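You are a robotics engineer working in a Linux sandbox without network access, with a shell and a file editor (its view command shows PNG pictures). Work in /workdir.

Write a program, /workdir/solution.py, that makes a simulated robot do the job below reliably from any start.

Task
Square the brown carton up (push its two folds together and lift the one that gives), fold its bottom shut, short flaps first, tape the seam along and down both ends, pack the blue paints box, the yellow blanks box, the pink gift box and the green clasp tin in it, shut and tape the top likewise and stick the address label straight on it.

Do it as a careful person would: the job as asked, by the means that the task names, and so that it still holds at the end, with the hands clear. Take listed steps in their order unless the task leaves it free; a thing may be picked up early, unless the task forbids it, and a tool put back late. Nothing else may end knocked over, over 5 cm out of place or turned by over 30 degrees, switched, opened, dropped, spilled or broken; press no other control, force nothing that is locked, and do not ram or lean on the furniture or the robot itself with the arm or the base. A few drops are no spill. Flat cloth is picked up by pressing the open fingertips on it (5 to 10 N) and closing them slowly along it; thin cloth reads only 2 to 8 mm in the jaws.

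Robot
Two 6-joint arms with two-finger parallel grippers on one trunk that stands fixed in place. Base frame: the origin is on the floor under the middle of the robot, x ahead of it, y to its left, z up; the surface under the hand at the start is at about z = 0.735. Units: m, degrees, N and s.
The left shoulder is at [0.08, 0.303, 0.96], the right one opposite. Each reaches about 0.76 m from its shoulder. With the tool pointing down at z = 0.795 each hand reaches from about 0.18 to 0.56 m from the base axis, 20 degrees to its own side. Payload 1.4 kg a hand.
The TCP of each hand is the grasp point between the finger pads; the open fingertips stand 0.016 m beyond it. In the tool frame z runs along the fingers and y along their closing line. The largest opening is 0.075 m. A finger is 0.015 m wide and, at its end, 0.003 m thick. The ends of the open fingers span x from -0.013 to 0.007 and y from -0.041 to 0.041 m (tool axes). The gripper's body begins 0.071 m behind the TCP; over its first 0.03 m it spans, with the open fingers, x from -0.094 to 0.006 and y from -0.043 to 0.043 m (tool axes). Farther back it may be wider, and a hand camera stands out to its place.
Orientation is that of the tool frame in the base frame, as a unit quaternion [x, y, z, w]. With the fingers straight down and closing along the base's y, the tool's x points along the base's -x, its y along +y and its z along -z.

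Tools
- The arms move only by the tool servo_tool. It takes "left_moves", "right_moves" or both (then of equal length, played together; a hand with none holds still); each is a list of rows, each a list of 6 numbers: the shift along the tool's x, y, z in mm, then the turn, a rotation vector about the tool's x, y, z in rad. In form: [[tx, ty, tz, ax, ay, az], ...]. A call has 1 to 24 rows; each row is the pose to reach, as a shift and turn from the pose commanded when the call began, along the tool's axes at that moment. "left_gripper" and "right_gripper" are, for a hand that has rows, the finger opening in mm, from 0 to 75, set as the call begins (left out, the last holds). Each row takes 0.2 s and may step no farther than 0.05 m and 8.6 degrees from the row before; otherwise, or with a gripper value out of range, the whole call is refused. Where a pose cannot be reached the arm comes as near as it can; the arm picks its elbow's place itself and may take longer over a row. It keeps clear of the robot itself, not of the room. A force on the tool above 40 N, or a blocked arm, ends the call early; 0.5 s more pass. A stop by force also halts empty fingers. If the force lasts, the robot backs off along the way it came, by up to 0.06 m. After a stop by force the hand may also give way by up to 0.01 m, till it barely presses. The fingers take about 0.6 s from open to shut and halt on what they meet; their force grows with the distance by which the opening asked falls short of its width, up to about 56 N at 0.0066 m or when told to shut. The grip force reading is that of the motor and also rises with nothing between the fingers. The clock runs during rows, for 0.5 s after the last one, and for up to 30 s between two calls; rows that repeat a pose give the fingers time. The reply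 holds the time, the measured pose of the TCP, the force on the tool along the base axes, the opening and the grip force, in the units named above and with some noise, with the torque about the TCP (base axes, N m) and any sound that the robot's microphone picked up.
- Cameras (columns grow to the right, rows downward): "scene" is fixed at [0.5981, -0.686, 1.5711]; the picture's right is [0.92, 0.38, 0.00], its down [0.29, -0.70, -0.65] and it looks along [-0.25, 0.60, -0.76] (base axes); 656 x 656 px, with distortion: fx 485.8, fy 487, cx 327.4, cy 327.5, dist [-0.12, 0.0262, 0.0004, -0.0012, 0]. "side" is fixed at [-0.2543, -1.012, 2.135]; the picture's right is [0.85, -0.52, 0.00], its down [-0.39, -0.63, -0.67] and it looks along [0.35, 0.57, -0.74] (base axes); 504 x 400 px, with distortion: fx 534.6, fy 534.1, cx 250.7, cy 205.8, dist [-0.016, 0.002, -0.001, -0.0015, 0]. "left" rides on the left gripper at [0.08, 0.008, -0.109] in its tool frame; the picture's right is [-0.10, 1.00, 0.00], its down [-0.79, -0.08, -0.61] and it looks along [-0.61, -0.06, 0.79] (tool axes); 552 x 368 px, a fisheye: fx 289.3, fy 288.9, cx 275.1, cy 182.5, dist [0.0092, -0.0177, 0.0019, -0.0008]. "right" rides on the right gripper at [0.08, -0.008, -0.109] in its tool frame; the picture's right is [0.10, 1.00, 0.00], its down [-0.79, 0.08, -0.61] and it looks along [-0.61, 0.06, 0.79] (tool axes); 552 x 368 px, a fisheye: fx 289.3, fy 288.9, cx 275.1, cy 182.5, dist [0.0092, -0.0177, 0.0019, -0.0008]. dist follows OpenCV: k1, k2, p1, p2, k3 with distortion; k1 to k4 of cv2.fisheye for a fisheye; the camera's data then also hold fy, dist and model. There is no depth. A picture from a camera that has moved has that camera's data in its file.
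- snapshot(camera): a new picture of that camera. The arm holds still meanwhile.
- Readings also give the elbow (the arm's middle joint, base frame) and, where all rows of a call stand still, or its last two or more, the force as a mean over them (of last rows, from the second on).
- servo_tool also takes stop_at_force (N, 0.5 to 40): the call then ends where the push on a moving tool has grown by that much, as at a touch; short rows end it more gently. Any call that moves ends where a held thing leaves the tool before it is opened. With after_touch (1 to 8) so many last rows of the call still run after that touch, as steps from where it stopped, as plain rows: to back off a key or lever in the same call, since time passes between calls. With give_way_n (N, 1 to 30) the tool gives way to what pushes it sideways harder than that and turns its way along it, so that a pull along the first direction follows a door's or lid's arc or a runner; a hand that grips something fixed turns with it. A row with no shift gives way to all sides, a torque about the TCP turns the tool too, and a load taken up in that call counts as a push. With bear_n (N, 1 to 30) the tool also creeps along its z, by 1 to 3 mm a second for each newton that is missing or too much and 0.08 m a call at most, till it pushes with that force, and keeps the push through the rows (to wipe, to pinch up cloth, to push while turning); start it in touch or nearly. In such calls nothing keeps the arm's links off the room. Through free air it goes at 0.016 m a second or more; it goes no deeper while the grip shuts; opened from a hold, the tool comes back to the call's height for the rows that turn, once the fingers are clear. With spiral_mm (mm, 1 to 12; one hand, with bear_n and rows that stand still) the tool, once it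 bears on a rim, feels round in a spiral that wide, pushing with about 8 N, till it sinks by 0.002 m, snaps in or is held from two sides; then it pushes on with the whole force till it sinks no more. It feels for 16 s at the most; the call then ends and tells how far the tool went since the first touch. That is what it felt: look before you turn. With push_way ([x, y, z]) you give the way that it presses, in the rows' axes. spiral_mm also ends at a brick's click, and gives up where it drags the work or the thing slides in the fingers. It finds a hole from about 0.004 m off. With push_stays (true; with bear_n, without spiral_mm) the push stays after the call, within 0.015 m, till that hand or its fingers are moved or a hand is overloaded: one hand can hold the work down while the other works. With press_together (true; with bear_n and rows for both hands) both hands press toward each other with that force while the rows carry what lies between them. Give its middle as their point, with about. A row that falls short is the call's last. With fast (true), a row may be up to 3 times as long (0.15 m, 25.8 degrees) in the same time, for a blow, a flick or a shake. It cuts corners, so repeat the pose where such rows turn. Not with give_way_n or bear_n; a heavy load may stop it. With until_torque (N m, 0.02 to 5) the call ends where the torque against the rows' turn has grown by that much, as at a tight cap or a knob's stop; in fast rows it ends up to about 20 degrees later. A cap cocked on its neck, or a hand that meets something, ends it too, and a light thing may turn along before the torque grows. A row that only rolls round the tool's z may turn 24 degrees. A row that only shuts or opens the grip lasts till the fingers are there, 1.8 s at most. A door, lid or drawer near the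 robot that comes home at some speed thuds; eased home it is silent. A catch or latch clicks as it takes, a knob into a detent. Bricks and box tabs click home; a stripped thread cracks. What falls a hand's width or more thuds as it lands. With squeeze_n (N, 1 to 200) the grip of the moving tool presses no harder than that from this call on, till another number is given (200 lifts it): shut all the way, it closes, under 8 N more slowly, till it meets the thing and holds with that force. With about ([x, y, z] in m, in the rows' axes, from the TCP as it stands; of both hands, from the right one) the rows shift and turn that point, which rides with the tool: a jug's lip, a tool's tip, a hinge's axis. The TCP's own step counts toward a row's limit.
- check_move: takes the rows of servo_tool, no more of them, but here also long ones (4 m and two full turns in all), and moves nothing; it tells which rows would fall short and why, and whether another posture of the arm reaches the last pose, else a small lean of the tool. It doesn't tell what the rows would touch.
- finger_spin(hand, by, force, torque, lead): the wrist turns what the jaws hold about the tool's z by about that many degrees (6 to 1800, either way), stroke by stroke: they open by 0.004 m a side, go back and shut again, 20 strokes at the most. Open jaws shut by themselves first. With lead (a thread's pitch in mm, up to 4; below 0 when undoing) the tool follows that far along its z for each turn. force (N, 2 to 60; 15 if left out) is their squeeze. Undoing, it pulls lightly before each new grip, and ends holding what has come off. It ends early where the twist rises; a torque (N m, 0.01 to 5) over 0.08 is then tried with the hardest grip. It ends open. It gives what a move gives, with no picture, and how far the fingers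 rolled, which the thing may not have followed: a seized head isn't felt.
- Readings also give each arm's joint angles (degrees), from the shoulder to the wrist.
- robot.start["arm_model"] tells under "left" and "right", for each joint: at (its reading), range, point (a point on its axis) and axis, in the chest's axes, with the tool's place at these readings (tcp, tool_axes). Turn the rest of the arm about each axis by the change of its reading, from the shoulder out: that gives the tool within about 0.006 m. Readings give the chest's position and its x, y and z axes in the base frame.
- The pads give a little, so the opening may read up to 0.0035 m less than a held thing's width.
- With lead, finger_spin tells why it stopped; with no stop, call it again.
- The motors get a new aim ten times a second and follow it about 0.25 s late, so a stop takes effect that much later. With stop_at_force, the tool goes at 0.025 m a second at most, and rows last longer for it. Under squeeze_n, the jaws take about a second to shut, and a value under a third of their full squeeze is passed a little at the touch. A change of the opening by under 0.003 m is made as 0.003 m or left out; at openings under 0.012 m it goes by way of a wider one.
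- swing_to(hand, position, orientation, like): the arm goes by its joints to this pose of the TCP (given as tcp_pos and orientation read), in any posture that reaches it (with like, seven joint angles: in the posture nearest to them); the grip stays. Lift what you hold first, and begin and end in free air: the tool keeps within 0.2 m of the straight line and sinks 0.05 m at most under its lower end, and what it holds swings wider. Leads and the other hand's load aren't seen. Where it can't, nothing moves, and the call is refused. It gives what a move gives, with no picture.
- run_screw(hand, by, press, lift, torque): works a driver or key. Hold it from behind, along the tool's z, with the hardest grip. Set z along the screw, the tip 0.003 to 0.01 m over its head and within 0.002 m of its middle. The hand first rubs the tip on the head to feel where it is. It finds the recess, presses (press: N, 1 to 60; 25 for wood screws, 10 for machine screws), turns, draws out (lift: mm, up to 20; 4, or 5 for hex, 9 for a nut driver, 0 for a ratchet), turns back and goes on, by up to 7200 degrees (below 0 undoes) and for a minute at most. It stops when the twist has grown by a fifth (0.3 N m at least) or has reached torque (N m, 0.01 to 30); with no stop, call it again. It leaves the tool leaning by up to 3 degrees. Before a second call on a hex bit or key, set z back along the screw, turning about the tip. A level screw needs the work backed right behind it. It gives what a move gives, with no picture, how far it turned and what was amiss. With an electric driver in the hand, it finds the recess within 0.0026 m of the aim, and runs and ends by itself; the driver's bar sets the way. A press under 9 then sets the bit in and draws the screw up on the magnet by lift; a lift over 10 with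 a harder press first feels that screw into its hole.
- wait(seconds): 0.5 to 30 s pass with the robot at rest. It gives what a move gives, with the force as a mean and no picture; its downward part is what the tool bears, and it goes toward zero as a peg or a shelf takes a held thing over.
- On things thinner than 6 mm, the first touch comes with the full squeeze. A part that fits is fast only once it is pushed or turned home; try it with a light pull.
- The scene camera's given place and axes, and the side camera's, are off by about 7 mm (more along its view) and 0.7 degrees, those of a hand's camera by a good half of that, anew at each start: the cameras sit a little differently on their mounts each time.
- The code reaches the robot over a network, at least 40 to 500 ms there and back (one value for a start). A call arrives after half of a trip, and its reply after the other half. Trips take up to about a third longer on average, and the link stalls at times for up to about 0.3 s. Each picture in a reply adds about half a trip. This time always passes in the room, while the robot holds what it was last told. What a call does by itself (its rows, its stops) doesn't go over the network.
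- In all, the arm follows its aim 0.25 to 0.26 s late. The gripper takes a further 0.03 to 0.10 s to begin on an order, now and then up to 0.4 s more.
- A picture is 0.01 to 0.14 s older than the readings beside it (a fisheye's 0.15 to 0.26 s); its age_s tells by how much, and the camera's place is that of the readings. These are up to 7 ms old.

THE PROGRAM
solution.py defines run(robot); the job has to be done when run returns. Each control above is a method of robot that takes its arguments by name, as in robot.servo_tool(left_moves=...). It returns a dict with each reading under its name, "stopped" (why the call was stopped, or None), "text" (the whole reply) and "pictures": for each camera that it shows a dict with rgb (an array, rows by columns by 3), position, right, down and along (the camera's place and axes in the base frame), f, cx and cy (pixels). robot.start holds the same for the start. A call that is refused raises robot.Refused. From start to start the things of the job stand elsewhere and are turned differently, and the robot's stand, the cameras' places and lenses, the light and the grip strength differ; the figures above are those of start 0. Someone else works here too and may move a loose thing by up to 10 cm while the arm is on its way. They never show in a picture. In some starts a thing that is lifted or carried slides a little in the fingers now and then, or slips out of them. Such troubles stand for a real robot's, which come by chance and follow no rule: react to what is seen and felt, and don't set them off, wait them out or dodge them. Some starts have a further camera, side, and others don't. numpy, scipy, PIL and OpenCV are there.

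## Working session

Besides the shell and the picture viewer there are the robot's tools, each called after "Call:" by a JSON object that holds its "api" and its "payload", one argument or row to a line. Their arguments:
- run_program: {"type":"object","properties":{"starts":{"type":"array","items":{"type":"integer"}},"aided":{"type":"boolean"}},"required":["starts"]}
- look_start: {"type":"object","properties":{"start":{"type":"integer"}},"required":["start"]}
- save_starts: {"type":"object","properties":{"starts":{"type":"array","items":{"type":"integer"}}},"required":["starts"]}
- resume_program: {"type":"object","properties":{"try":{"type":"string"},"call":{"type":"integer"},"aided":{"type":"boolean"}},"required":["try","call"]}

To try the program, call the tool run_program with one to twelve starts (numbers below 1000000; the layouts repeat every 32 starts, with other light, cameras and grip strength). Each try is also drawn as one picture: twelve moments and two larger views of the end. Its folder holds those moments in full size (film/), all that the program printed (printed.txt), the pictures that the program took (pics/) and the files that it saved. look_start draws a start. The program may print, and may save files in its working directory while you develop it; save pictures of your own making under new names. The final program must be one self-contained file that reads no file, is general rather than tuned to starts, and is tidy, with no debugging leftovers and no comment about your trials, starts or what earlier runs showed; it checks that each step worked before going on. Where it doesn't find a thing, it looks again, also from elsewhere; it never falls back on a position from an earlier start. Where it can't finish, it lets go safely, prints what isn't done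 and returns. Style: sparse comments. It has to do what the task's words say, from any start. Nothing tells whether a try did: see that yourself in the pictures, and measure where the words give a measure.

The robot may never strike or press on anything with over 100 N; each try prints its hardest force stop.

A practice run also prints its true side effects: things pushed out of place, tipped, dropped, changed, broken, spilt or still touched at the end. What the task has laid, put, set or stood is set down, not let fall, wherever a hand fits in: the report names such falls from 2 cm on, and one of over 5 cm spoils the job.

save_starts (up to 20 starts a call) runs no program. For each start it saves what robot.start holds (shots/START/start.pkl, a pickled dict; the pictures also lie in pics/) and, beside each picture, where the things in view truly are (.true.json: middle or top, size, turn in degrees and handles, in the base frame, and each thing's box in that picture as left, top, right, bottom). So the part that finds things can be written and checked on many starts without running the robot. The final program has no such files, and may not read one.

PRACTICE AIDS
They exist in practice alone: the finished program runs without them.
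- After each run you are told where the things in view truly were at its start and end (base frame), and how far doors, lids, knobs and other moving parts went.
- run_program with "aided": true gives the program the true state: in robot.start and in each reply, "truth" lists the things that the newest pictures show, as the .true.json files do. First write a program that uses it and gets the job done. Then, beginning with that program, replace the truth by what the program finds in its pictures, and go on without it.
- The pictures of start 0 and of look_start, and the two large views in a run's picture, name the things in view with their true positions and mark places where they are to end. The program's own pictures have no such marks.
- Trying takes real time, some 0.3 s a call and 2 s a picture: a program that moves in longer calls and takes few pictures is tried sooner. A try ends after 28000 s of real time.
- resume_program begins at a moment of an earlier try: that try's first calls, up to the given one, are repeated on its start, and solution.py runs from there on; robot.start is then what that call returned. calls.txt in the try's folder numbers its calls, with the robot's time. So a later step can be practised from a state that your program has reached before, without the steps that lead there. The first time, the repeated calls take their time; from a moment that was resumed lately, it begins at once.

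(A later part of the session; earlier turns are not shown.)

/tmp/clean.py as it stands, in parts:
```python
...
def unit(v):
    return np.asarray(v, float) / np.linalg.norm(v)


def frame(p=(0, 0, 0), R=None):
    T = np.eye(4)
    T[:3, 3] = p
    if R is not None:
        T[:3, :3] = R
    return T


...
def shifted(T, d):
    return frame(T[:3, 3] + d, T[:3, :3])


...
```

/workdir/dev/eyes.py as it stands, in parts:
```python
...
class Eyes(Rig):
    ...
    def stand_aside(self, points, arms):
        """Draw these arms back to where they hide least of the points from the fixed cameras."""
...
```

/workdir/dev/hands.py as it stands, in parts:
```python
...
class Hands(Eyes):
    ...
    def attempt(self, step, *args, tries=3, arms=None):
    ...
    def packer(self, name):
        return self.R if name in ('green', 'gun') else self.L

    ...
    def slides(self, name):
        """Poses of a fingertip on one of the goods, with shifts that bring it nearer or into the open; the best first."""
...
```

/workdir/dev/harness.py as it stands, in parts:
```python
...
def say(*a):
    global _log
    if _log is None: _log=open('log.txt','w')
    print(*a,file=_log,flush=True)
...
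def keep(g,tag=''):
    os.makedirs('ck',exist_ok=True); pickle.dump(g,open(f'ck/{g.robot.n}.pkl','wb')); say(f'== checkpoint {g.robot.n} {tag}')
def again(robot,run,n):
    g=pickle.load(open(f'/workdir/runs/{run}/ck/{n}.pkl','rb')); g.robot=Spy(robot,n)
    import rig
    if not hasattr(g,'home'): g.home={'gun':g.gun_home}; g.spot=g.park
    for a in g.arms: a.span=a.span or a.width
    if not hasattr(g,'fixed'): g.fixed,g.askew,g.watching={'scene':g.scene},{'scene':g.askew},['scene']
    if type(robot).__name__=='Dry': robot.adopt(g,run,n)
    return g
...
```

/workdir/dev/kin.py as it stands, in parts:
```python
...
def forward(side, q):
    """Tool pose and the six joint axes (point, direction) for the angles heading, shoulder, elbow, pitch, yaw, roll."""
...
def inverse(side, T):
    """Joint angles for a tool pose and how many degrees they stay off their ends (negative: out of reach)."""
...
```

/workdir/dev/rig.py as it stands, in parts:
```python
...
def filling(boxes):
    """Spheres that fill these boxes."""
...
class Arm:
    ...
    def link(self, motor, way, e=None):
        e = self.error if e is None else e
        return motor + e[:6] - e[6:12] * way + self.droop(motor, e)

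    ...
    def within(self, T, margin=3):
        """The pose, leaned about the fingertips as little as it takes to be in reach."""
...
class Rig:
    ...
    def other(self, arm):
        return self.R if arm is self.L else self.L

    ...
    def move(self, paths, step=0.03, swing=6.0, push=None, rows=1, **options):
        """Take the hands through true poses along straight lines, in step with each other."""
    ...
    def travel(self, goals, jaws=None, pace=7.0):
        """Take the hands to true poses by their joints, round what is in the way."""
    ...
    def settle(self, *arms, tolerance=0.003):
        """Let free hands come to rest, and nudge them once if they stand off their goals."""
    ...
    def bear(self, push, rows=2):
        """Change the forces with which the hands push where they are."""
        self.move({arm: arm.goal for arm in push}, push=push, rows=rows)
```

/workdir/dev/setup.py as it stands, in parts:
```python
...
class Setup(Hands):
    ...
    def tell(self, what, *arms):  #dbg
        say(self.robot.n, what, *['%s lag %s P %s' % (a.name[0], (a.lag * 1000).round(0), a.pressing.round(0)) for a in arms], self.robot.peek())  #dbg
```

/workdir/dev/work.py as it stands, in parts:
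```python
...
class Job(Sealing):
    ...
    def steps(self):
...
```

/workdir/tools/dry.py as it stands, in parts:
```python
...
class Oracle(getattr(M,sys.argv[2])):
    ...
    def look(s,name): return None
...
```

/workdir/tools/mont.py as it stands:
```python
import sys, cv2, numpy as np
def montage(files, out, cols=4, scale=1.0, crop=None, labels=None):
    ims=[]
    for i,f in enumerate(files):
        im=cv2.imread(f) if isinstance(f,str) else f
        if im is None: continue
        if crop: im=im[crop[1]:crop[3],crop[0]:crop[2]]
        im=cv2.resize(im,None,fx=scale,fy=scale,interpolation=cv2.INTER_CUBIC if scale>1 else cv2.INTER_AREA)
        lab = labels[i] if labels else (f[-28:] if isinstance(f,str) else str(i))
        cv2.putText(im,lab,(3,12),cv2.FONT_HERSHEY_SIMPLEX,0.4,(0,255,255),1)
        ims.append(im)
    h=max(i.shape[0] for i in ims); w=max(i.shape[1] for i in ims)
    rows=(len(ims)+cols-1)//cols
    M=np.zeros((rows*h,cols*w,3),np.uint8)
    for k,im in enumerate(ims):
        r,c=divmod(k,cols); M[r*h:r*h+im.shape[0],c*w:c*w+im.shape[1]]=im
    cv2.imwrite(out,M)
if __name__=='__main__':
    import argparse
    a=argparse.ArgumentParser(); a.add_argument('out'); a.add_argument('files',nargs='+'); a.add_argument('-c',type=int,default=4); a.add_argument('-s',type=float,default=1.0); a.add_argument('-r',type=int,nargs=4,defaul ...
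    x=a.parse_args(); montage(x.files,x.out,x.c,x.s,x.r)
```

View /tmp/m.png

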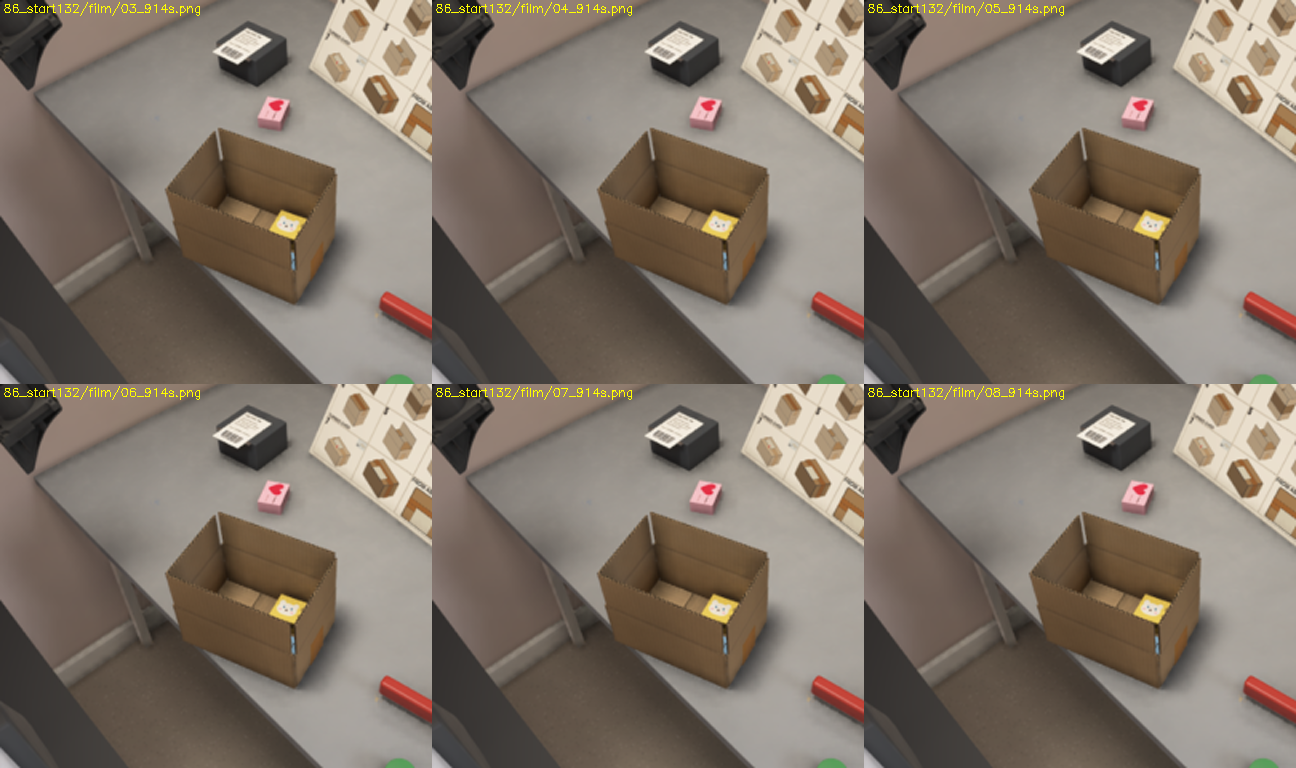

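```bash
cd /workdir; cat > solution.py <<'E'
import sys; sys.path.insert(0,'/workdir/dev')
from work import *
from harness import *
@guarded
def run(robot):
    g=again(robot,'082_start132',518)
    arm=g.L; T,shift=g.slides('pink')[0]
    def snap(w,pics=True):
        pics and (g.look('scene'), g.look('left')); g.tell(w,arm); say('  touch',arm.touch-(0,0,TABLE),arm.link(arm.motor,arm.way).round(1),'sent',inverse(1,arm.sent)[0].round(1),'motor',arm.motor,'read-sent',(arm.read-arm.sent)[:3,3],'fk-read',(forward(1,arm.motor)[0]-arm.read)[:3,3])
    g.travel({arm: arm.within(up(T @ frame((0, 0, -0.04)), 0.035), 1)}, {arm: 0}); g.settle(arm); snap('above')
    g.move({arm: [arm.within(up(T, 0.03), -1), arm.within(up(T, 0.005), -1)]}, step=0.012); snap('down',False); snap('later')
    g.bear({arm: -8 * UP}); snap('bear',False); snap('later')
    g.move({arm: shifted(T, shift)}, step=0.012, push={arm: 2 * unit(shift) - 8 * UP}); snap('slid',False); snap('later')
E
```

```text
(no output)
```

Call:
{"api": "resume_program", "payload": {
  "try": "082_start132",
  "call": 518,
  "aided": true
}}

```text
start 132: the program ran to its end; ended at 910 s after 14 calls; force stops 0; side effects: order gift is still touched; picture: runs/087_start132/film.png
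truly, at the start (base frame, m): blue paints box middle [0.546, 0.534, 0.754], turned -44.0 degrees; brown carton inside top [0.494, 0.161, 0.813], turned -104.0 degrees; yellow blanks box middle [0.641, 0.384, 0.752], turned 77.0 degrees; pink gift box middle [0.77, 0.195, 0.749], turned -148.0 degrees; green clasp tin middle [0.454, -0.358, 0.752], turned 117.0 degrees; address label middle [0.785, 0.4, 0.81], turned -82.0 degrees; brown carton back bottom flap middle [0.414, 0.027, 0.746], turned to 0.0 degrees (shut 90.0, open 0.0); brown carton right bottom flap middle [0.409, -0.008, 0.739], turned to -0.0 degrees (shut 90.0, open 0.0); brown carton right wall middle [0.491, -0.029, 0.739], turned to 2.0 degrees (shut 90.0, open 0.0); brown carton back wall middle [0.5, 0.005, 0.746], turned to 178.0 degrees (shut 90.0, open 0.0); brown carton front bottom flap middle [0.451, 0.172, 0.737], turned to 0.0 degrees (shut 90.0, open 0.0); brown carton left bottom flap middle [0.464, 0.205, 0.743], turned to 0.0 degrees (shut 90.0, open 0.0); brown carton right top flap middle [0.573, -0.05, 0.739], turned to -0.0 degrees (shut 90.0, open 0.0); brown carton back top flap middle [0.586, -0.017, 0.746], turned to 0.0 degrees (shut 90.0, open 0.0); brown carton left wall middle [0.546, 0.184, 0.743], turned to 2.0 degrees (shut 90.0, open 0.0); brown carton front top flap middle [0.623, 0.128, 0.737], turned to 0.0 degrees (shut 90.0, open 0.0)
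truly, at the end (base frame, m): brown carton middle [0.557, 0.024, 0.789], turned -70.0 degrees; blue paints box middle [0.471, -0.064, 0.762], turned -70.0 degrees; yellow blanks box middle [0.542, -0.041, 0.76], turned -68.0 degrees; pink gift box middle [0.72, 0.235, 0.749], turned -149.0 degrees; green clasp tin middle [0.454, -0.358, 0.752], turned 117.0 degrees; address label middle [0.785, 0.4, 0.81], turned -82.0 degrees; label feeder middle [0.811, 0.404, 0.772], turned -82.0 degrees; brown carton front top flap middle [0.556, 0.024, 0.878], turned to -0.2 degrees (shut 90.0, open 0.0); brown carton left wall middle [0.446, 0.102, 0.788], turned to 89.8 degrees (shut 90.0, open 0.0); brown carton front bottom flap middle [0.521, 0.011, 0.737], turned to 89.5 degrees (shut 90.0, open 0.0); brown carton left bottom flap middle [0.46, 0.067, 0.741], turned to 89.8 degrees (shut 90.0, open 0.0); brown carton left top flap middle [0.445, 0.102, 0.873], turned to 0.4 degrees (shut 90.0, open 0.0); leaflet middle [0.979, 0.089, 0.868], turned -95.0 degrees; brown carton right wall middle [0.523, -0.107, 0.788], turned to 89.8 degrees (shut 90.0, open 0.0); brown carton back wall middle [0.413, -0.029, 0.787], turned to 90.2 degrees (shut 90.0, open 0.0); brown carton right top flap middle [0.523, -0.108, 0.873], turned to -0.0 degrees (shut 90.0, open 0.0)
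truly, parts that move: brown carton back bottom flap turns from 90 (shut) to 0 (open) degrees: 0 at the start, 0 to 90.1 on the way, 90.1 at the end; brown carton right bottom flap turns from 90 (shut) to 0 (open) degrees: -0 at the start, -0 to 89.8 on the way, 89.8 at the end; brown carton right wall turns from 90 (shut) to 0 (open) degrees: 2 at the start, 2 to 89.8 on the way, 89.8 at the end; brown carton back wall turns from 90 (shut) to 0 (open) degrees: 178 at the start, 90.2 to 178 on the way, 90.2 at the end; brown carton front bottom flap turns from 90 (shut) to 0 (open) degrees: 0 at the start, 0 to 89.5 on the way, 89.5 at the end; brown carton left bottom flap turns from 90 (shut) to 0 (open) degrees: 0 at the start, 0 to 89.8 on the way, 89.8 at the end; brown carton right top flap turns from 90 (shut) to 0 (open) degrees: -0 at the start, -0 to -0 on the way, -0 at the end; brown carton back top flap turns from 90 (shut) to 0 (open) degrees: 0 at the start, 0 to 1.2 on the way, 1.2 at the end
```

```bash
cd /workdir; cut -c1-260 runs/087_start132/log.txt | head -30; python3 tools/mont.py /tmp/m.png runs/087_start132/snaps/*_scene.png -c 4 -s 1.5 -r 130 60 400 300
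```

```text
523 above l lag [-1.  3. -4.] P [-1. -0.  1.] 
  touch [0.741 0.202 0.088] [-13.2  63.6  57.6  14.6   3.9  86.5] sent [-14.5  60.2  57.7   8.4   5.9  88.8] motor [-13.9  62.7  57.2   9.3   5.2  88.2] read-sent [-0.003  0.005 -0.028] fk-read [0. 0. 0.]
524 down l lag [ 5.  0. 10.] P [ 1. -0. -1.] 
  touch [0.775 0.194 0.043] [-13.2  79.4  37.5  16.8   4.2  86.8] sent [-13.7  81.3  35.9  11.8   4.9  89. ] motor [-13.8  78.7  37.1  11.5   5.3  88.5] read-sent [ 0.003 -0.001  0.023] fk-read [ 0.    -0.    -0.001]
526 later l lag [ 5.  0. 10.] P [ 1. -0. -1.] 
  touch [0.775 0.194 0.043] [-13.2  79.4  37.5  16.8   4.2  86.8] sent [-13.7  81.3  35.9  11.8   4.9  89. ] motor [-13.8  78.7  37.1  11.5   5.3  88.5] read-sent [ 0.003 -0.001  0.023] fk-read [ 0.    -0.    -0.001]
527 bear l lag [-3. -1. -9.] P [ 2.  0. -8.] 
  touch [0.767 0.193 0.024] [-13.3  81.1  36.6  18.5   3.7  86.6] sent [-13.7  84.1  38.5  19.3   3.4  87.8] motor [-13.9  80.4  36.2  13.2   4.8  88.3] read-sent [ 0.04  -0.008  0.079] fk-read [-0.    -0.    -0.001]
529 later l lag [-3. -1. -9.] P [ 2.  0. -8.] 
  touch [0.767 0.193 0.024] [-13.3  81.1  36.6  18.5   3.7  86.6] sent [-13.7  84.1  38.5  19.3   3.4  87.8] motor [-13.9  80.4  36.2  13.2   4.8  88.3] read-sent [ 0.04  -0.008  0.079] fk-read [-0.    -0.    -0.001]
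530 slid l lag [-18.   1. -29.] P [-4.  1. -3.] 
  touch [ 0.676  0.244 -0.001] [-9.5 59.9 84.2 -3.4  0.3 88.7] sent [-9.2 59.3 86.  -4.4  0.7 90.2] motor [-10.   59.   83.8  -8.7   1.   90.4] read-sent [ 0.026 -0.012  0.029] fk-read [-0. -0.  0.]
532 later l lag [-18.   1. -29.] P [-4.  1. -3.] 
  touch [ 0.676  0.244 -0.001] [-9.5 59.9 84.2 -3.4  0.3 88.7] sent [-9.2 59.3 86.  -4.4  0.7 90.2] motor [-10.   59.   83.8  -8.7   1.   90.4] read-sent [ 0.026 -0.012  0.029] fk-read [-0. -0.  0.]
real time 18
```

View /tmp/m.png

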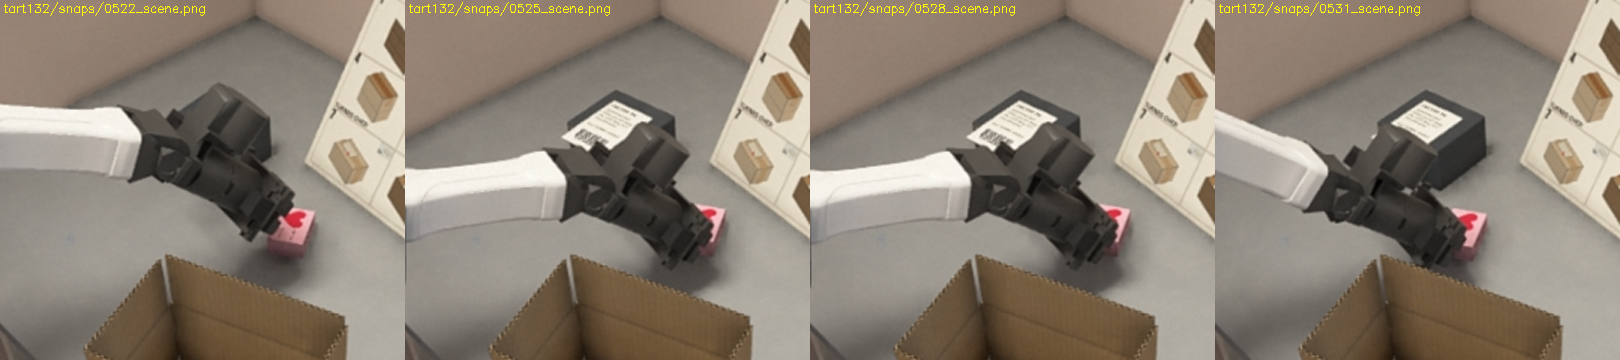

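```bash
cd /workdir; grep "slide/move" runs/082_start132/trace.txt | cut -c1-170 | head -14; grep -n "^52[2-4]\b" runs/086_start132/calls.txt | cut -c1-300; tail -12 runs/086_start132/calls.txt | cut -c1-200; tail -14 runs/087_start132/calls.txt | cut -c1-100
```

```text
488 488 fetch/slide/move l 6 ok q [ 5. 65. 54. 41.  2. 86.] dq [-0.1  0.4 -1.   0.8 -0.2  0. ] push [0. 0. 0.] P [ 1.1  0.6 -1.5] F [-0.5 -0.4  0.7] w 0.0
490 490 fetch/slide/move l 8 ok q [ 4. 44. 94. 22.  2. 85.] dq [ 0.1 -0.1  0.1  0.  -0.5  0.1] push [-1.  -0.2 -3.5] P [-0.9 -0.3 -2.8] F [ 6.  -0.3  2. ] w 0.0
492 492 fetch/slide/move l 2 ok q [ 4. 39. 91. 31.  2. 85.] dq [ 0.1 -0.4 -0.8 -0.8 -0.3  0. ] push [0. 0. 0.] P [-0.1 -0.  -1.3] F [0.2 0.3 0. ] w 0.0
522 522 fetch/slide/move l 6 ok q [-9. 79. 37. 14.  0. -0.] dq [ 0.4 -1.7 -0.  -4.4  0.4 -0.3] push [0. 0. 0.] P [-3.8 -0.1 -0.8] F [-9.5  1.8  5.5] w 0.0
524 524 fetch/slide/move l 8 ok q [-4. 57. 83. -9. -3.  2.] dq [0.2 1.8 1.  4.8 0.4 0. ] push [-0.8  0.5 -3.5] P [0.2 0.  0. ] F [ 6.1 -1.8 -3.3] w 0.0
526 526 fetch/slide/move l 2 ok q [-4. 51. 82. -2. -3.  2.] dq [ 0.2 -0.3 -0.2 -1.3 -0.4  0.2] push [0. 0. 0.] P [-0.5 -0.2 -0.7] F [-0.6 -0.3 -1. ] w 0.0
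533 533 fetch/slide/move l 6 ok q [-9. 79. 37. 14.  0. -0.] dq [-0.2 -1.4 -0.1 -4.2  0.5 -0.2] push [0. 0. 0.] P [-3.2  0.6 -0.9] F [-8.6  2.   5. ] w 0.0
535 535 fetch/slide/move l 8 ok q [-4. 57. 83. -9. -3.  2.] dq [0.2 2.1 0.2 5.3 0.4 0. ] push [-0.8  0.5 -3.5] P [ 0.9 -0.  -1.1] F [ 6.3 -0.4 -2.5] w 0.0
537 537 fetch/slide/move l 2 ok q [-4. 51. 82. -2. -3.  2.] dq [ 0.2 -1.1  1.  -1.5 -0.4  0.1] push [0. 0. 0.] P [ 0.6 -0.3 -1.3] F [-2.1 -0.8 -1.9] w 0.0
544 544 fetch/slide/move l 6 ok q [-9. 79. 37. 14.  0. -0.] dq [-0.1 -1.8  0.9 -4.3  0.5 -0.5] push [0. 0. 0.] P [-4.8  0.7  0.4] F [-8.6  1.1  5.2] w 0.0
546 546 fetch/slide/move l 8 ok q [-4. 57. 83. -9. -3.  2.] dq [ 0.2  2.1  0.6  4.9  0.3 -0.1] push [-0.8  0.5 -3.5] P [ 0.   0.1 -0.1] F [ 6.9  1.1 -2.6] w 0.0
548 548 fetch/slide/move l 2 ok q [-4. 51. 82. -2. -3.  2.] dq [ 0.2 -0.7  0.1 -1.1 -0.4  0.1] push [0. 0. 0.] P [ 0.8 -0.3 -1.6] F [-0.6  0.7 -0.8] w 0.0
555 555 fetch/slide/move l 6 ok q [-9. 79. 37. 14.  0. -0.] dq [-0.1 -2.1  2.3 -4.   0.4 -0.5] push [0. 0. 0.] P [-6.6  1.   2.6] F [-9.7  1.5  4.9] w 0.0
557 557 fetch/slide/move l 8 ok q [-4. 57. 83. -9. -3.  2.] dq [0.4 2.3 0.6 4.9 0.2 0.1] push [-0.8  0.5 -3.5] P [-0.2 -0.2  0.2] F [ 5.6 -1.1 -2.2] w 0.0
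522:522 901.2 s snapshot
523:523 903.7 s servo_tool
524:524 905.0 s servo_tool
519 898.6 s servo_tool
520 899.5 s servo_tool
521 901.0 s servo_tool
522 901.2 s snapshot
523 903.7 s servo_tool
524 905.0 s servo_tool
525 907.4 s servo_tool
526 908.7 s servo_tool
527 909.8 s servo_tool
528 913.6 s servo_tool
529 913.8 s snapshot
530 914.2 s snapshot
519 898.6 s servo_tool
520 899.5 s servo_tool
521 900.9 s servo_tool
522 901.1 s snapshot
523 901.5 s snapshot
524 904.1 s servo_tool
525 904.3 s snapshot
526 904.8 s snapshot
527 906.2 s servo_tool
528 906.5 s snapshot
529 906.9 s snapshot
530 909.4 s servo_tool
531 909.6 s snapshot
532 910.0 s snapshot
```

```bash
cd /workdir; cat > solution.py <<'E'
import sys; sys.path.insert(0,'/workdir/dev')
from work import *
from harness import *
@guarded
def run(robot):
    g=again(robot,'082_start132',518)
    for name in ('pink','green'):
        g.stand_aside(filling(g.space['carton'])[:, :3], [g.other(g.packer(name))])
        g.attempt(g.stow, name, tries=4)
    keep(g,'packed')
    for w,f in g.steps()[6:]:
        say('#####',w,g.robot.n); f(); keep(g,w)
E
```

```text
(no output)
```

Call:
{"api": "resume_program", "payload": {
  "try": "082_start132",
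  "call": 518,
  "aided": true
}}

```text
start 132: the program ran to its end; ended at 1822 s after 567 calls; force stops 0; side effects: none; picture: runs/088_start132/film.png
truly, at the start (base frame, m): blue paints box middle [0.546, 0.534, 0.754], turned -44.0 degrees; brown carton inside top [0.494, 0.161, 0.813], turned -104.0 degrees; yellow blanks box middle [0.641, 0.384, 0.752], turned 77.0 degrees; pink gift box middle [0.77, 0.195, 0.749], turned -148.0 degrees; green clasp tin middle [0.454, -0.358, 0.752], turned 117.0 degrees; address label middle [0.785, 0.4, 0.81], turned -82.0 degrees; brown carton back bottom flap middle [0.414, 0.027, 0.746], turned to 0.0 degrees (shut 90.0, open 0.0); brown carton right bottom flap middle [0.409, -0.008, 0.739], turned to -0.0 degrees (shut 90.0, open 0.0); brown carton right wall middle [0.491, -0.029, 0.739], turned to 2.0 degrees (shut 90.0, open 0.0); brown carton back wall middle [0.5, 0.005, 0.746], turned to 178.0 degrees (shut 90.0, open 0.0); brown carton front bottom flap middle [0.451, 0.172, 0.737], turned to 0.0 degrees (shut 90.0, open 0.0); brown carton left bottom flap middle [0.464, 0.205, 0.743], turned to 0.0 degrees (shut 90.0, open 0.0); brown carton right top flap middle [0.573, -0.05, 0.739], turned to -0.0 degrees (shut 90.0, open 0.0); brown carton back top flap middle [0.586, -0.017, 0.746], turned to 0.0 degrees (shut 90.0, open 0.0); brown carton left wall middle [0.546, 0.184, 0.743], turned to 2.0 degrees (shut 90.0, open 0.0); brown carton front top flap middle [0.623, 0.128, 0.737], turned to 0.0 degrees (shut 90.0, open 0.0)
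truly, at the end (base frame, m): brown carton middle [0.405, -0.033, 0.787], turned 112.0 degrees; address label middle [0.785, 0.4, 0.81], turned -82.0 degrees; brown carton right top flap middle [0.449, 0.064, 0.834], turned to 90.0 degrees (shut 90.0, open 0.0); brown carton right wall middle [0.435, 0.099, 0.787], turned to 89.9 degrees (shut 90.0, open 0.0); brown carton front top flap middle [0.441, -0.019, 0.838], turned to 90.0 degrees (shut 90.0, open 0.0); brown carton back top flap middle [0.512, 0.01, 0.838], turned to 90.3 degrees (shut 90.0, open 0.0)
truly, parts that move: brown carton back bottom flap turns from 90 (shut) to 0 (open) degrees: 0 at the start, 0 to 90.1 on the way, 90 at the end; brown carton right bottom flap turns from 90 (shut) to 0 (open) degrees: -0 at the start, -0 to 89.8 on the way, 89.7 at the end; brown carton right wall turns from 90 (shut) to 0 (open) degrees: 2 at the start, 2 to 89.9 on the way, 89.9 at the end; brown carton back wall turns from 90 (shut) to 0 (open) degrees: 178 at the start, 90.1 to 178 on the way, 90.1 at the end; brown carton front bottom flap turns from 90 (shut) to 0 (open) degrees: 0 at the start, 0 to 89.8 on the way, 89.8 at the end; brown carton left bottom flap turns from 90 (shut) to 0 (open) degrees: 0 at the start, 0 to 89.8 on the way, 89.7 at the end; brown carton right top flap turns from 90 (shut) to 0 (open) degrees: -0 at the start, -1.4 to 112.2 on the way, 90 at the end; brown carton back top flap turns from 90 (shut) to 0 (open) degrees: 0 at the start, -15 to 90.4 on the way, 90.3 at the end
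EXC  in attempt
    raise Failure(str(trouble))
rig.Failure: the tape does not hold the flaps
```

```bash
cd /workdir; cat tools/st.sh; tools/st.sh 088_start132 200 30; grep -E "^slide|saw pink|close|feeder|label" runs/088_start132/log.txt | cut -c1-170 | head -20
```

```text
#!/bin/bash
for d in /workdir/runs/${1}*/; do echo "== $(basename $d)"; grep "^!!\|FAILED\|real time\|^STOP\|  label\|  feeder\|  not \|leant\|^slide" $d/log.txt | cut -c1-${2:-150} | uniq -c | head -${3:-16}; grep "  inside" $d/log.txt | awk '{printf "%s %d ",$2,$3}'; grep -E "^[0-9]+ carton" $d/log.txt | grep -m1 -oE "\[ *-?[0-9]+\. +-?[0-9]+\. +0\. +0\. +0\. +0\.\]" >/dev/null; echo; done
== 088_start132
      1 slide pink [-0.075  0.049  0.   ] [-13.092  80.755  36.998  17.71    3.463  86.431]
      1 slide pink [-0.09   0.009  0.   ] [-10.118  72.191  47.819  25.436   2.628  86.149]
      1   not pink (array([ 0.641,  0.245, 32.945]), np.float64(0.52), 32, np.float64(0.98))
      1   not pink (array([ 0.641,  0.245, 33.296]), np.float64(0.5), 20, np.float64(0.98))
      1   not pink (array([ 0.67 ,  0.263, 34.748]), np.float64(0.5), 11, np.float64(0.96))
      1   not pink (array([ 0.645,  0.243, 32.991]), np.float64(0.94), 32, np.float64(0.4))
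      1   not pink (array([ 0.641,  0.245, 33.054]), np.float64(0.52), 32, np.float64(0.98))
      1   not pink None
      1   not pink (array([ 0.641,  0.244, 32.817]), np.float64(0.53), 33, np.float64(0.98))
      1   not pink (array([ 0.697,  0.241, 31.016]), np.float64(0.55), 43, np.float64(0.99))
      1   not pink (array([ 0.641,  0.245, 32.961]), np.float64(0.53), 33, np.float64(0.98))
      3 !! stow ('green',) the right hand cannot reach there
      4 !! tape_end (-0.02,) the tape does not hold the flaps
      1 real time 1019
pink 46 green 24 
slide pink [-0.075  0.049  0.   ] [-13.092  80.755  36.998  17.71    3.463  86.431]
524 saw pink [ 0.765  0.194 32.186] 0.99/101 err [-5.3 -0.6  0.2]
532 saw pink [ 0.719  0.237 32.719] 0.93/56 err [-8.8  4.   0.7]
slide pink [-0.09   0.009  0.   ] [-10.118  72.191  47.819  25.436   2.628  86.149]
538 saw pink [ 0.722  0.233 32.288] 1.00/94 err [-5.5 -0.   0.3]
567 saw pink [ 0.637  0.244 32.525] 0.92/48 err [-14.    2.5   0.5]
574 saw pink [ 0.651  0.245 33.02 ] 0.98/104 err [-0.1  2.7  1. ]
```

```bash
cd /workdir; grep -n -A6 "^!! stow" runs/088_start132/log.txt | cut -c1-200 | head -12; grep -nE "green|carton \[" runs/088_start132/log.txt | cut -c1-170 | head -20; grep -nE "flaps|checkpoint|tape " runs/088_start132/log.txt | cut -c1-200 | head -40
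```

```text
31:!! stow ('green',) the right hand cannot reach there
32-Traceback (most recent call last):
33-  File "/workdir/dev/hands.py", line 29, in attempt
34-    return step(*args)
35-  File "/workdir/dev/work.py", line 122, in stow
36-    self.move({arm: [pose(x + 0.002, y, z + 0.01), pose(x, y, z - 0.002)]}, step=0.011)
37-    ~~~~~~~~~^^^^^^^^^^^^^^^^^^^^^^^^^^^^^^^^^^^^^^^^^^^^^^^^^^^^^^^^^^^^^^^^^^^^^^^^^^
--
45:!! stow ('green',) the right hand cannot reach there
46-Traceback (most recent call last):
47-  File "/workdir/dev/hands.py", line 29, in attempt
48-    return step(*args)
22:582 carton [ 0.479 -0.001] [111.  -0.  -1.   1.   1.  -1.] 0.94/170/1.0 0.96/95/1.0 | C[0.557, 0.024, 0.789] y-70 t90 bwk=90.2 fbf=89.5 lbf=89.8 lw=89.8
27:600 saw green [ 0.45  -0.358  0.   ] 0.84/78 err [-4.   0.1  0. ]
28:605 took green 0.0456 [ 0.     0.    -0.003]
29:608 carton [0.484 0.003] [111.   0.  -0.   1.   1.  -0.] 0.98/128/0.7 0.94/65/0.7 | C[0.562, 0.026, 0.789] y-71 t90 bbfk=90.1 bwk=90.2 lw=89.8 rbf=89.8 rw=89.8
31:!! stow ('green',) the right hand cannot reach there
42:618 carton [0.483 0.   ] [110.  -1.  -0.   1.   1.  -2.] 0.98/84/0.5 0.98/46/0.5 | C[0.562, 0.026, 0.789] y-71 t90 bbfk=90 bwk=90.2 fbf=89.5 lbf=89.7 lw=89.8 rw=89.8
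43:620 carton [0.483 0.   ] [110.  -1.  -0.   1.   1.  -2.] 0.98/84/0.5 0.98/46/0.5 | C[0.562, 0.026, 0.789] y-71 t90 bbfk=90 bwk=90.2 fbf=89.5 lbf=89.7 lw=89.8 rw=89.8
45:!! stow ('green',) the right hand cannot reach there
56:631 carton [0.482 0.   ] [111.  -1.  -0.   1.  -1.  -2.] 0.98/85/0.5 0.98/45/0.5 | C[0.56, 0.026, 0.789] y-70 t90 bbfk=90 bwk=90.2 fbf=89.5 lbf=89.7 lw=89.8 rw=89.8
57:633 carton [0.482 0.   ] [111.  -1.  -0.   1.  -1.  -2.] 0.98/85/0.5 0.98/45/0.5 | C[0.56, 0.026, 0.789] y-70 t90 bbfk=90 bwk=90.2 fbf=89.5 lbf=89.7 lw=89.8 rw=89.8
60:!! stow ('green',) the right hand cannot reach there
71:  inside green 24.323624
74:646 carton [ 0.465 -0.011] [111.  -1.  -0.   1.  -1.  -2.] 0.98/87/0.5 0.98/46/0.5 | C[0.543, 0.015, 0.789] y-70 t90 bbfk=89.9 bwk=90.2 fbf=89.5 lbf=89.7 lw=89.8 rbf=8
75:650 carton [ 0.465 -0.011] [111.  -0.  -0.   1.  -1.  -2.] 0.91/165/1.0 0.96/95/1.0 | C[0.543, 0.015, 0.789] y-70 t90 bwk=90.2 lbf=89.7 lw=89.8
80:663 carton [ 0.468 -0.01 ] [108.  -0.  -0.  -0.  -1.  -3.] 0.95/36/0.2 0.97/34/0.3 | C[0.548, 0.013, 0.789] y-73 t90 bbfk=89.9 bwk=90.2 fbf=89.5 ftf=-3.4 lw=89.8 rw=89
81:667 carton [ 0.469 -0.009] [109.  -0.  -1.  -0.  -3.  -4.] 0.96/175/1.0 0.97/97/1.0 | C[0.548, 0.013, 0.789] y-73 t90 bwk=90.2 ftf=-3.4 lbf=89.7 lw=89.8
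87:680 carton [ 0.469 -0.013] [110.   0.  94.  62.  -2.  -5.] 0.77/61/0.5 0.93/50/0.6 | C[0.547, 0.01, 0.788] y-72 t90 bwk=90.2 ftf=-3.4 lbf=89.7 ltf=93 lw=89.8 rbf=89.7 
90:685 carton [ 0.468 -0.012] [109.  -0.  90.  64.  -2.  -5.] 0.95/162/1.0 0.96/89/1.0 | C[0.547, 0.01, 0.788] y-72 t90 bwk=90.2 ftf=-3.4 lbf=89.7 ltf=93 lw=89.8
91:687 carton [ 0.468 -0.012] [109.  -0.  90.  64.  -2.  -5.] 0.95/162/1.0 0.97/90/1.0 | C[0.547, 0.01, 0.788] y-72 t90 bwk=90.2 ftf=-3.4 lbf=89.7 ltf=93 lw=89.8
92:689 carton [ 0.468 -0.012] [109.  -0.  90.  64.  -2.  -5.] 0.94/161/1.0 0.97/90/1.0 | C[0.547, 0.01, 0.788] y-72 t90 bwk=90.2 ftf=-3.4 lbf=89.7 ltf=93 lw=89.8
72:== checkpoint 644 packed
88:== checkpoint 680 short
89:  flaps -1,-4:0.95/251 -1,25:0.82/188 -1,-4:0.95/251 -1,34:0.82/188
111:  flaps 49,52:0.43/51 49,86:0.49/47 90,33:0.74/53 91,86:0.65/54
112:  flaps 38,65:0.64/46 38,90:0.64/47 89,46:0.67/54 91,90:0.96/77
117:== checkpoint 740 gun
140:  flaps 68,41:0.86/188 68,86:0.90/191 84,41:0.90/197 84,86:0.95/200
142:  tape [60. 59. 59. 58. 58. 60. 60. 60. 59. 58. 59. 60.]
143:  tape [61. 61. 61. 62. 61. 62. 61. 61. 62. 62. 62. 62.]
144:  tape []
145:  tape [27. 24. 23.]
146:== checkpoint 791 strip
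159:== checkpoint 835 round
160:  flaps 70,40:0.90/195 73,84:0.93/198 81,40:0.91/198 81,84:0.95/200
164:  flaps 25,33:0.60/42 25,86:0.65/56 86,33:0.73/55 87,87:0.59/48
165:  flaps 25,25:0.00/0 25,90:0.00/0 90,25:0.00/0 90,90:0.00/0
169:== checkpoint 861 gun
191:  flaps 69,40:0.88/175 72,84:0.93/178 81,40:0.90/179 81,83:0.95/182
193:!! tape_end (-0.02,) the tape does not hold the flaps
198:    raise Failure('the tape does not hold the flaps')
199:rig.Failure: the tape does not hold the flaps
201:  flaps -21,40:0.81/175 -22,83:0.85/179 71,41:0.90/177 73,84:0.94/181
205:  flaps 49,33:0.46/52 25,86:0.62/55 86,33:0.54/47 86,86:0.59/48
206:  flaps 25,25:0.00/0 25,90:0.00/0 90,25:0.00/0 90,90:0.00/0
210:== checkpoint 922 gun
230:  flaps 72,40:0.88/173 73,84:0.93/178 81,41:0.89/177 81,84:0.95/182
232:!! tape_end (-0.02,) the tape does not hold the flaps
237:    raise Failure('the tape does not hold the flaps')
238:rig.Failure: the tape does not hold the flaps
240:  flaps -23,40:0.81/176 -23,83:0.85/180 71,40:0.89/176 73,84:0.94/180
244:  flaps 25,64:0.53/54 25,86:0.66/56 86,33:0.70/52 86,87:0.59/47
245:  flaps 25,25:0.00/0 25,90:0.00/0 90,25:0.00/0 90,90:0.00/0
249:== checkpoint 985 gun
269:  flaps 70,40:0.88/174 72,84:0.92/178 81,40:0.90/179 81,84:0.96/184
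271:!! tape_end (-0.02,) the tape does not hold the flaps
276:    raise Failure('the tape does not hold the flaps')
277:rig.Failure: the tape does not hold the flaps
279:  flaps -23,40:0.83/179 -23,83:0.87/183 71,40:0.87/174 72,84:0.93/180
283:  flaps 25,68:0.53/53 25,85:0.64/55 86,67:0.46/48 86,86:0.63/51
284:  flaps 25,25:0.00/0 25,90:0.00/0 90,25:0.00/0 90,90:0.00/0
```

```bash
cd /workdir; cat dev/see.py; grep -n "def behind" -A12 dev/geo.py
```

```text
from rig import *

# Hue, its tolerance and the saturations at which a tint begins to count and counts fully, against the table's grey.
TINTS = {'card': (58, 13, 0.18, 0.31), 'tape': (62, 12, 0.48, 0.66), 'roll': (58, 16, 0.07, 0.2), 'red': (11, 13, 0.12, 0.3), 'pink': (-14, 13, 0.08, 0.2),
         'yellow': (81, 9, 0.2, 0.4), 'green': (140, 15, 0.23, 0.36), 'blue': (212, 25, 0.06, 0.14)}


def ramp(x, low, high):
    return np.clip((x - low) / (high - low), 0, 1)


def units(v):
    return v / (np.linalg.norm(v, axis=-1, keepdims=True) + 1e-12)


def grid(xs, ys, z=0.0):
    return np.stack(np.broadcast_arrays(np.asarray(xs)[:, None], np.asarray(ys)[None], z), -1).astype(float)


def sample(image, uv):
    places = np.asarray(uv, np.float32).reshape(-1, 2)
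    padded = np.resize(places, (len(places) // 1000 + 1, 1000, 2))
    values = cv2.remap(image, padded, None, cv2.INTER_LINEAR, borderMode=cv2.BORDER_REPLICATE)
    return values.reshape(-1, *image.shape[2:])[:len(places)].reshape(uv.shape[:-1] + image.shape[2:])


def behind(eye, P, balls):
    """Which of the points these spheres hide from the eye."""
    centres, hidden = balls[:, :3] - eye, [np.zeros(0, bool)]
    for first in range(0, len(P), 4000):
        rays = P[first:first + 4000] - eye
        along = units(rays) @ centres.T
        reached = np.clip(along, 0, np.linalg.norm(rays, axis=1, keepdims=True))
        hidden.append(((centres ** 2).sum(1) + reached * (reached - 2 * along) < balls[:, 3] ** 2).any(1))
    return np.concatenate(hidden)


class Picture(View):
    """A view with its colours told against the table's, and the spheres of the robot that may hide things in it."""

    def __init__(self, data, T, blind, cast=None):
        super().__init__(data)
        self.T, self.blind, self.maps = T, blind, {}
        smooth = cv2.GaussianBlur(self.rgb.astype(np.float32), (0, 0), 0.7) + 4
        chroma, grey = -np.diff(np.log(smooth), axis=2), smooth.mean(2)
        table = grid(np.linspace(0.3, 0.75, 40), np.linspace(-0.55, 0.5, 80), TABLE).reshape(-1, 3)
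        uv = self.pixel(table[self.shows(table)])
        tints, greys = sample(chroma, uv), sample(grey, uv)
        self.cast = vec(0.03, 0.03) if cast is None else cast
        for radius in (0.16, 0.08, 0.05, 0.035, 0.035) if cast is None else (0.035,):
            plain = (np.abs(tints - self.cast).max(1) < radius) & (greys > 70)
            if cast is None and plain.any():
                self.cast = np.median(tints[plain], 0)
        self.grey = grey / (np.median(greys[plain]) if plain.sum() > 20 else 160)
        self.chroma = chroma - self.cast.astype(np.float32)
        self.colour = np.dstack([grey, -2 * np.diff(smooth, axis=2)])

    def tint(self, name):
        if name not in self.maps:
            a, b = self.chroma[..., 0], self.chroma[..., 1]
            strength = np.hypot(a, b)
            if name in TINTS:
                hue, off, low, high = TINTS[name]
                match = ramp(np.abs(wrap(np.degrees(np.arctan2(b, a)) - hue)), off + 4, off - 4) * ramp(strength, low, high)
                match *= ramp(self.grey, 0.15, 0.3)
            else:
                low, high = {'white': (0.7, 1.35), 'dark': (0.7, 0.5), 'table': (0.4, 0.6)}[name]
                match = ramp(self.grey, low, high) * ramp(strength, *{'table': (0.1, 0.05)}.get(name, (0.35, 0.2)))
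            self.maps[name] = match.astype(np.float32)
        return self.maps[name]

    def shows(self, P):
        eye, uv = self.T[:3, 3], self.pixel(P)
        framed = (units(P - eye) @ self.T[:3, 2] > 0.3) & (uv > 3).all(1) & (uv < (self.w - 4, self.h - 4)).all(1)
        return framed & ~behind(eye, P, self.blind)


def polygon(corners, size=16):
    return np.array(list(corners) + [corners[-1]] * (size - len(corners)), float)


def prism(tint, rim, low, high):
    rim = np.asarray(rim, float)
    sides = [[(*a, low), (*b, low), (*b, high), (*a, high)] for a, b in zip(rim, np.roll(rim, -1, 0))]
    return [(tint, face) for face in sides + [[(*p, z) for p in rim] for z in (low, high)]]


def oblong(x0, x1, y0, y1):
    return [(x0, y0), (x1, y0), (x1, y1), (x0, y1)]


def circle(x, y, r):
    return [(x + 1.013 * r * np.cos(a), y + 1.013 * r * np.sin(a)) for a in np.arange(16) * np.pi / 8]


def planar(x, z=TABLE):
    return frame((x[0], x[1], z), rz(x[2]))


class Shape:
    """Convex faces with their tints; corners(x) places them by parameters that begin with x, y and yaw."""

    def __init__(self, faces, corners=None):
        size = max(len(face) for _, face in faces)
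        self.tints = np.array([tint for tint, _ in faces])
        self.faces = np.array([polygon(face, size) for _, face in faces])
        self.corners = corners or (lambda x: at(planar(x), self.faces))

    def posed(self, pose):
        return Shape(list(zip(self.tints, self.faces)), lambda x: at(pose(x), self.faces))


class Outline:
    """Points on those edges of a shape that a picture should show."""

    def __init__(self, pic, shape, x, gap=4):
        self.pic, faces, eye = pic, shape.corners(x), pic.T[:3, 3]
        edges = np.roll(faces, -1, 1) - faces
        middles, normals = faces.mean(1), units(np.cross(edges[:, 0], edges[:, 1]))
        inward = np.cross(normals[:, None], edges)
        pitch = np.linalg.norm(middles.mean(0) - eye) / pic.f[0]
        lengths = np.linalg.norm(edges, axis=2)
        counts = np.ceil(lengths / max(gap * pitch, lengths.sum() / 900)).astype(int).ravel()
        index = np.repeat(np.arange(counts.size), counts)
        share = ((np.arange(len(index)) - (np.cumsum(counts) - counts)[index] + 0.5) / counts[index])[:, None]
        f, k = np.divmod(index, faces.shape[1])
        P = faces[f, k] + share * edges[f, k]
        out = units(np.cross(edges[f, k], P - eye))
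        out *= np.sign((out * (P - middles[f])).sum(1, keepdims=True)) * np.linalg.norm(P - eye, axis=1, keepdims=True) / pic.f[0]

        def first(Q):
            depth = ((middles - eye) * normals).sum(1) / ((Q - eye) @ normals.T + 1e-12)
            hits = eye + depth.T[..., None] * (Q - eye)
            within = (hits @ inward.transpose(0, 2, 1) - (faces * inward).sum(2)[:, None] > -1e-12).all(2).T
            depth = np.where(within & (depth > 0), depth, np.inf)
            return np.where(depth.min(1) < np.inf, depth.argmin(1), -1), depth.min(1)

        (inner, _), (outer, depth) = first(P - 1.5 * out), first(P + 1.5 * out)
        alike = (outer >= 0) & (shape.tints[outer] == shape.tints[f])
        bent = np.abs((normals[outer] * normals[f]).sum(1)) < 0.8
        keep = (inner == f) & (depth > 0.985) & (~alike | bent)
        self.whole = (keep & ~alike).sum()
        keep &= pic.shows(P) & pic.shows(P + 3 * out)
        self.f, self.k, self.share, self.alike = f[keep], k[keep], share[keep], alike[keep]
        self.tints, self.P = shape.tints[self.f], P[keep]
        self.uv = pic.pixel(self.P)
        along = pic.pixel(self.P + 1e-3 * units(edges[f, k][keep])) - self.uv
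        self.normal = units(along[:, ::-1] * (1, -1))
        self.normal *= np.sign(((pic.pixel(self.P + out[keep]) - self.uv) * self.normal).sum(1, keepdims=True))

    def pixels(self, faces):
        a, b = faces[self.f, self.k], faces[self.f, (self.k + 1) % faces.shape[1]]
        return self.pic.pixel(a + self.share * (b - a))

    def evidence(self, uv):
        found = np.zeros(uv.shape[:-1], np.float32)
        for tint in set(self.tints):
            found[self.tints == tint] = sample(self.pic.tint(tint), uv[self.tints == tint])
        return found

    def measure(self, reach):
        """How many pixels outside each point the picture's edge lies, and whether one was found."""
        steps = np.arange(-reach - 2.5, reach + 2.6, 0.5)
        line = self.uv[:, None] + self.normal[:, None] * steps[:, None]
        colour, tint = sample(self.pic.colour, line), self.evidence(line)
        before, after = colour[:, 2:-8] + colour[:, 4:-6], colour[:, 6:-4] + colour[:, 8:-2]
        step = np.linalg.norm(before - after, axis=2)
        contrast = step / np.maximum(before[..., 0], after[..., 0]).clip(120)
        gate = tint[:, :-10] * np.where(self.alike[:, None], tint[:, 10:], 1 - 0.75 * tint[:, 10:])
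        peak = (step > np.roll(step, 1, 1)) & (step >= np.roll(step, -1, 1))
        peak[:, [0, -1]] = False
        steps = steps[5:-5]
        score = peak * gate * np.minimum(contrast, 0.25) * (1 - 0.4 * (steps / reach) ** 2)
        i, best = np.arange(len(line)), score.argmax(1).clip(1, len(steps) - 2)
        a, b, c = (step[i, best + d] for d in (-1, 0, 1))
        offset = steps[best] + np.clip(0.25 * (a - c) / np.minimum(a - 2 * b + c, -1e-6), -0.25, 0.25)
        return offset, (score[i, best] > 0.045) & (~self.alike | (reach < 4))


def seek(pics, shape, x, shift, turns):
    """The best of all shifts and these turns of a shape, by its tint inside its outline and the lack of it outside."""
    moves = grid(*[np.linspace(-shift, shift, 1 + 2 * min(9, int(shift / 0.004 + 1)))] * 2).reshape(-1, 3)
    best = (-np.inf, x)
    for yaw in turns:
        trial, score = np.r_[x[:2], x[2] + yaw, x[3:]], np.zeros(len(moves))
        for pic in pics:
            edge = Outline(pic, shape, trial)
            if len(edge.P):
                spacing = max(1.0, shift / 18 * pic.f[0] / np.linalg.norm(edge.P.mean(0) - pic.T[:3, 3]))
                uv = pic.pixel(edge.P[:, None] + moves)
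                for d in (1.3 * spacing, 3 * spacing + 1):
                    across = d * edge.normal[:, None]
                    score += (edge.evidence(uv - across) - edge.evidence(uv + across))[~edge.alike].sum(0)
        best = max(best, (score.max(), np.r_[trial[:2] + moves[score.argmax(), :2], trial[2:]]), key=lambda b: b[0])
    return best[1]


def likeness(pics, shape, x):
    """How much of a shape's outline has its tint inside and not outside."""
    total = 0
    for edge in (Outline(pic, shape, x) for pic in pics):
        inside, outside = (edge.evidence(edge.uv + d * edge.normal)[~edge.alike] for d in (-2, 3))
        total += (inside - outside - 0.35).sum()
    return total


class Fit:
    """A shape's parameters drawn onto the edges in pictures; support is the share of its outline that they bear out."""

    def __init__(self, pics, shape, x, spread, reaches=(6, 4, 3, 2.5), prior=None):
        x, spread = np.array(x, float), np.array(spread, float)
        prior, free = x.copy() if prior is None else prior, np.nonzero(spread)[0]
        for reach in reaches:
            nudged = [shape.corners(x + 1e-3 * spread[i] * (np.arange(len(x)) == i)) for i in free]
            parts, self.shown = [], 0
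            for pic in pics:
                edge = Outline(pic, shape, x)
                slopes = np.array([((edge.pixels(c) - edge.uv) * edge.normal).sum(1) * 1e3 for c in nudged]).T
                parts.append((slopes, *edge.measure(reach), ~edge.alike))
                self.shown = max(self.shown, (~edge.alike).sum() / (edge.whole + 1))
            slopes, offset, found, rim = (np.concatenate(p) for p in zip(*parts))
            step, lag = np.zeros(len(free)), (prior - x)[free] / spread[free]
            for scale in np.geomspace(reach, max(0.6, reach / 5), 8):
                weight = 0.5 * found / (1 + ((offset - slopes @ step) / scale) ** 2)
                self.sureness = slopes.T * weight @ slopes
                step = np.linalg.solve(self.sureness + np.eye(len(free)), slopes.T * weight @ offset + lag)
            x[free] += step * spread[free]
        self.x, self.sureness = x, self.sureness / np.outer(spread[free], spread[free])
        self.count = int((found & rim & (np.abs(offset - slopes @ step) < 1.5)).sum())
        self.support = self.count / max(rim.sum(), 12)
```

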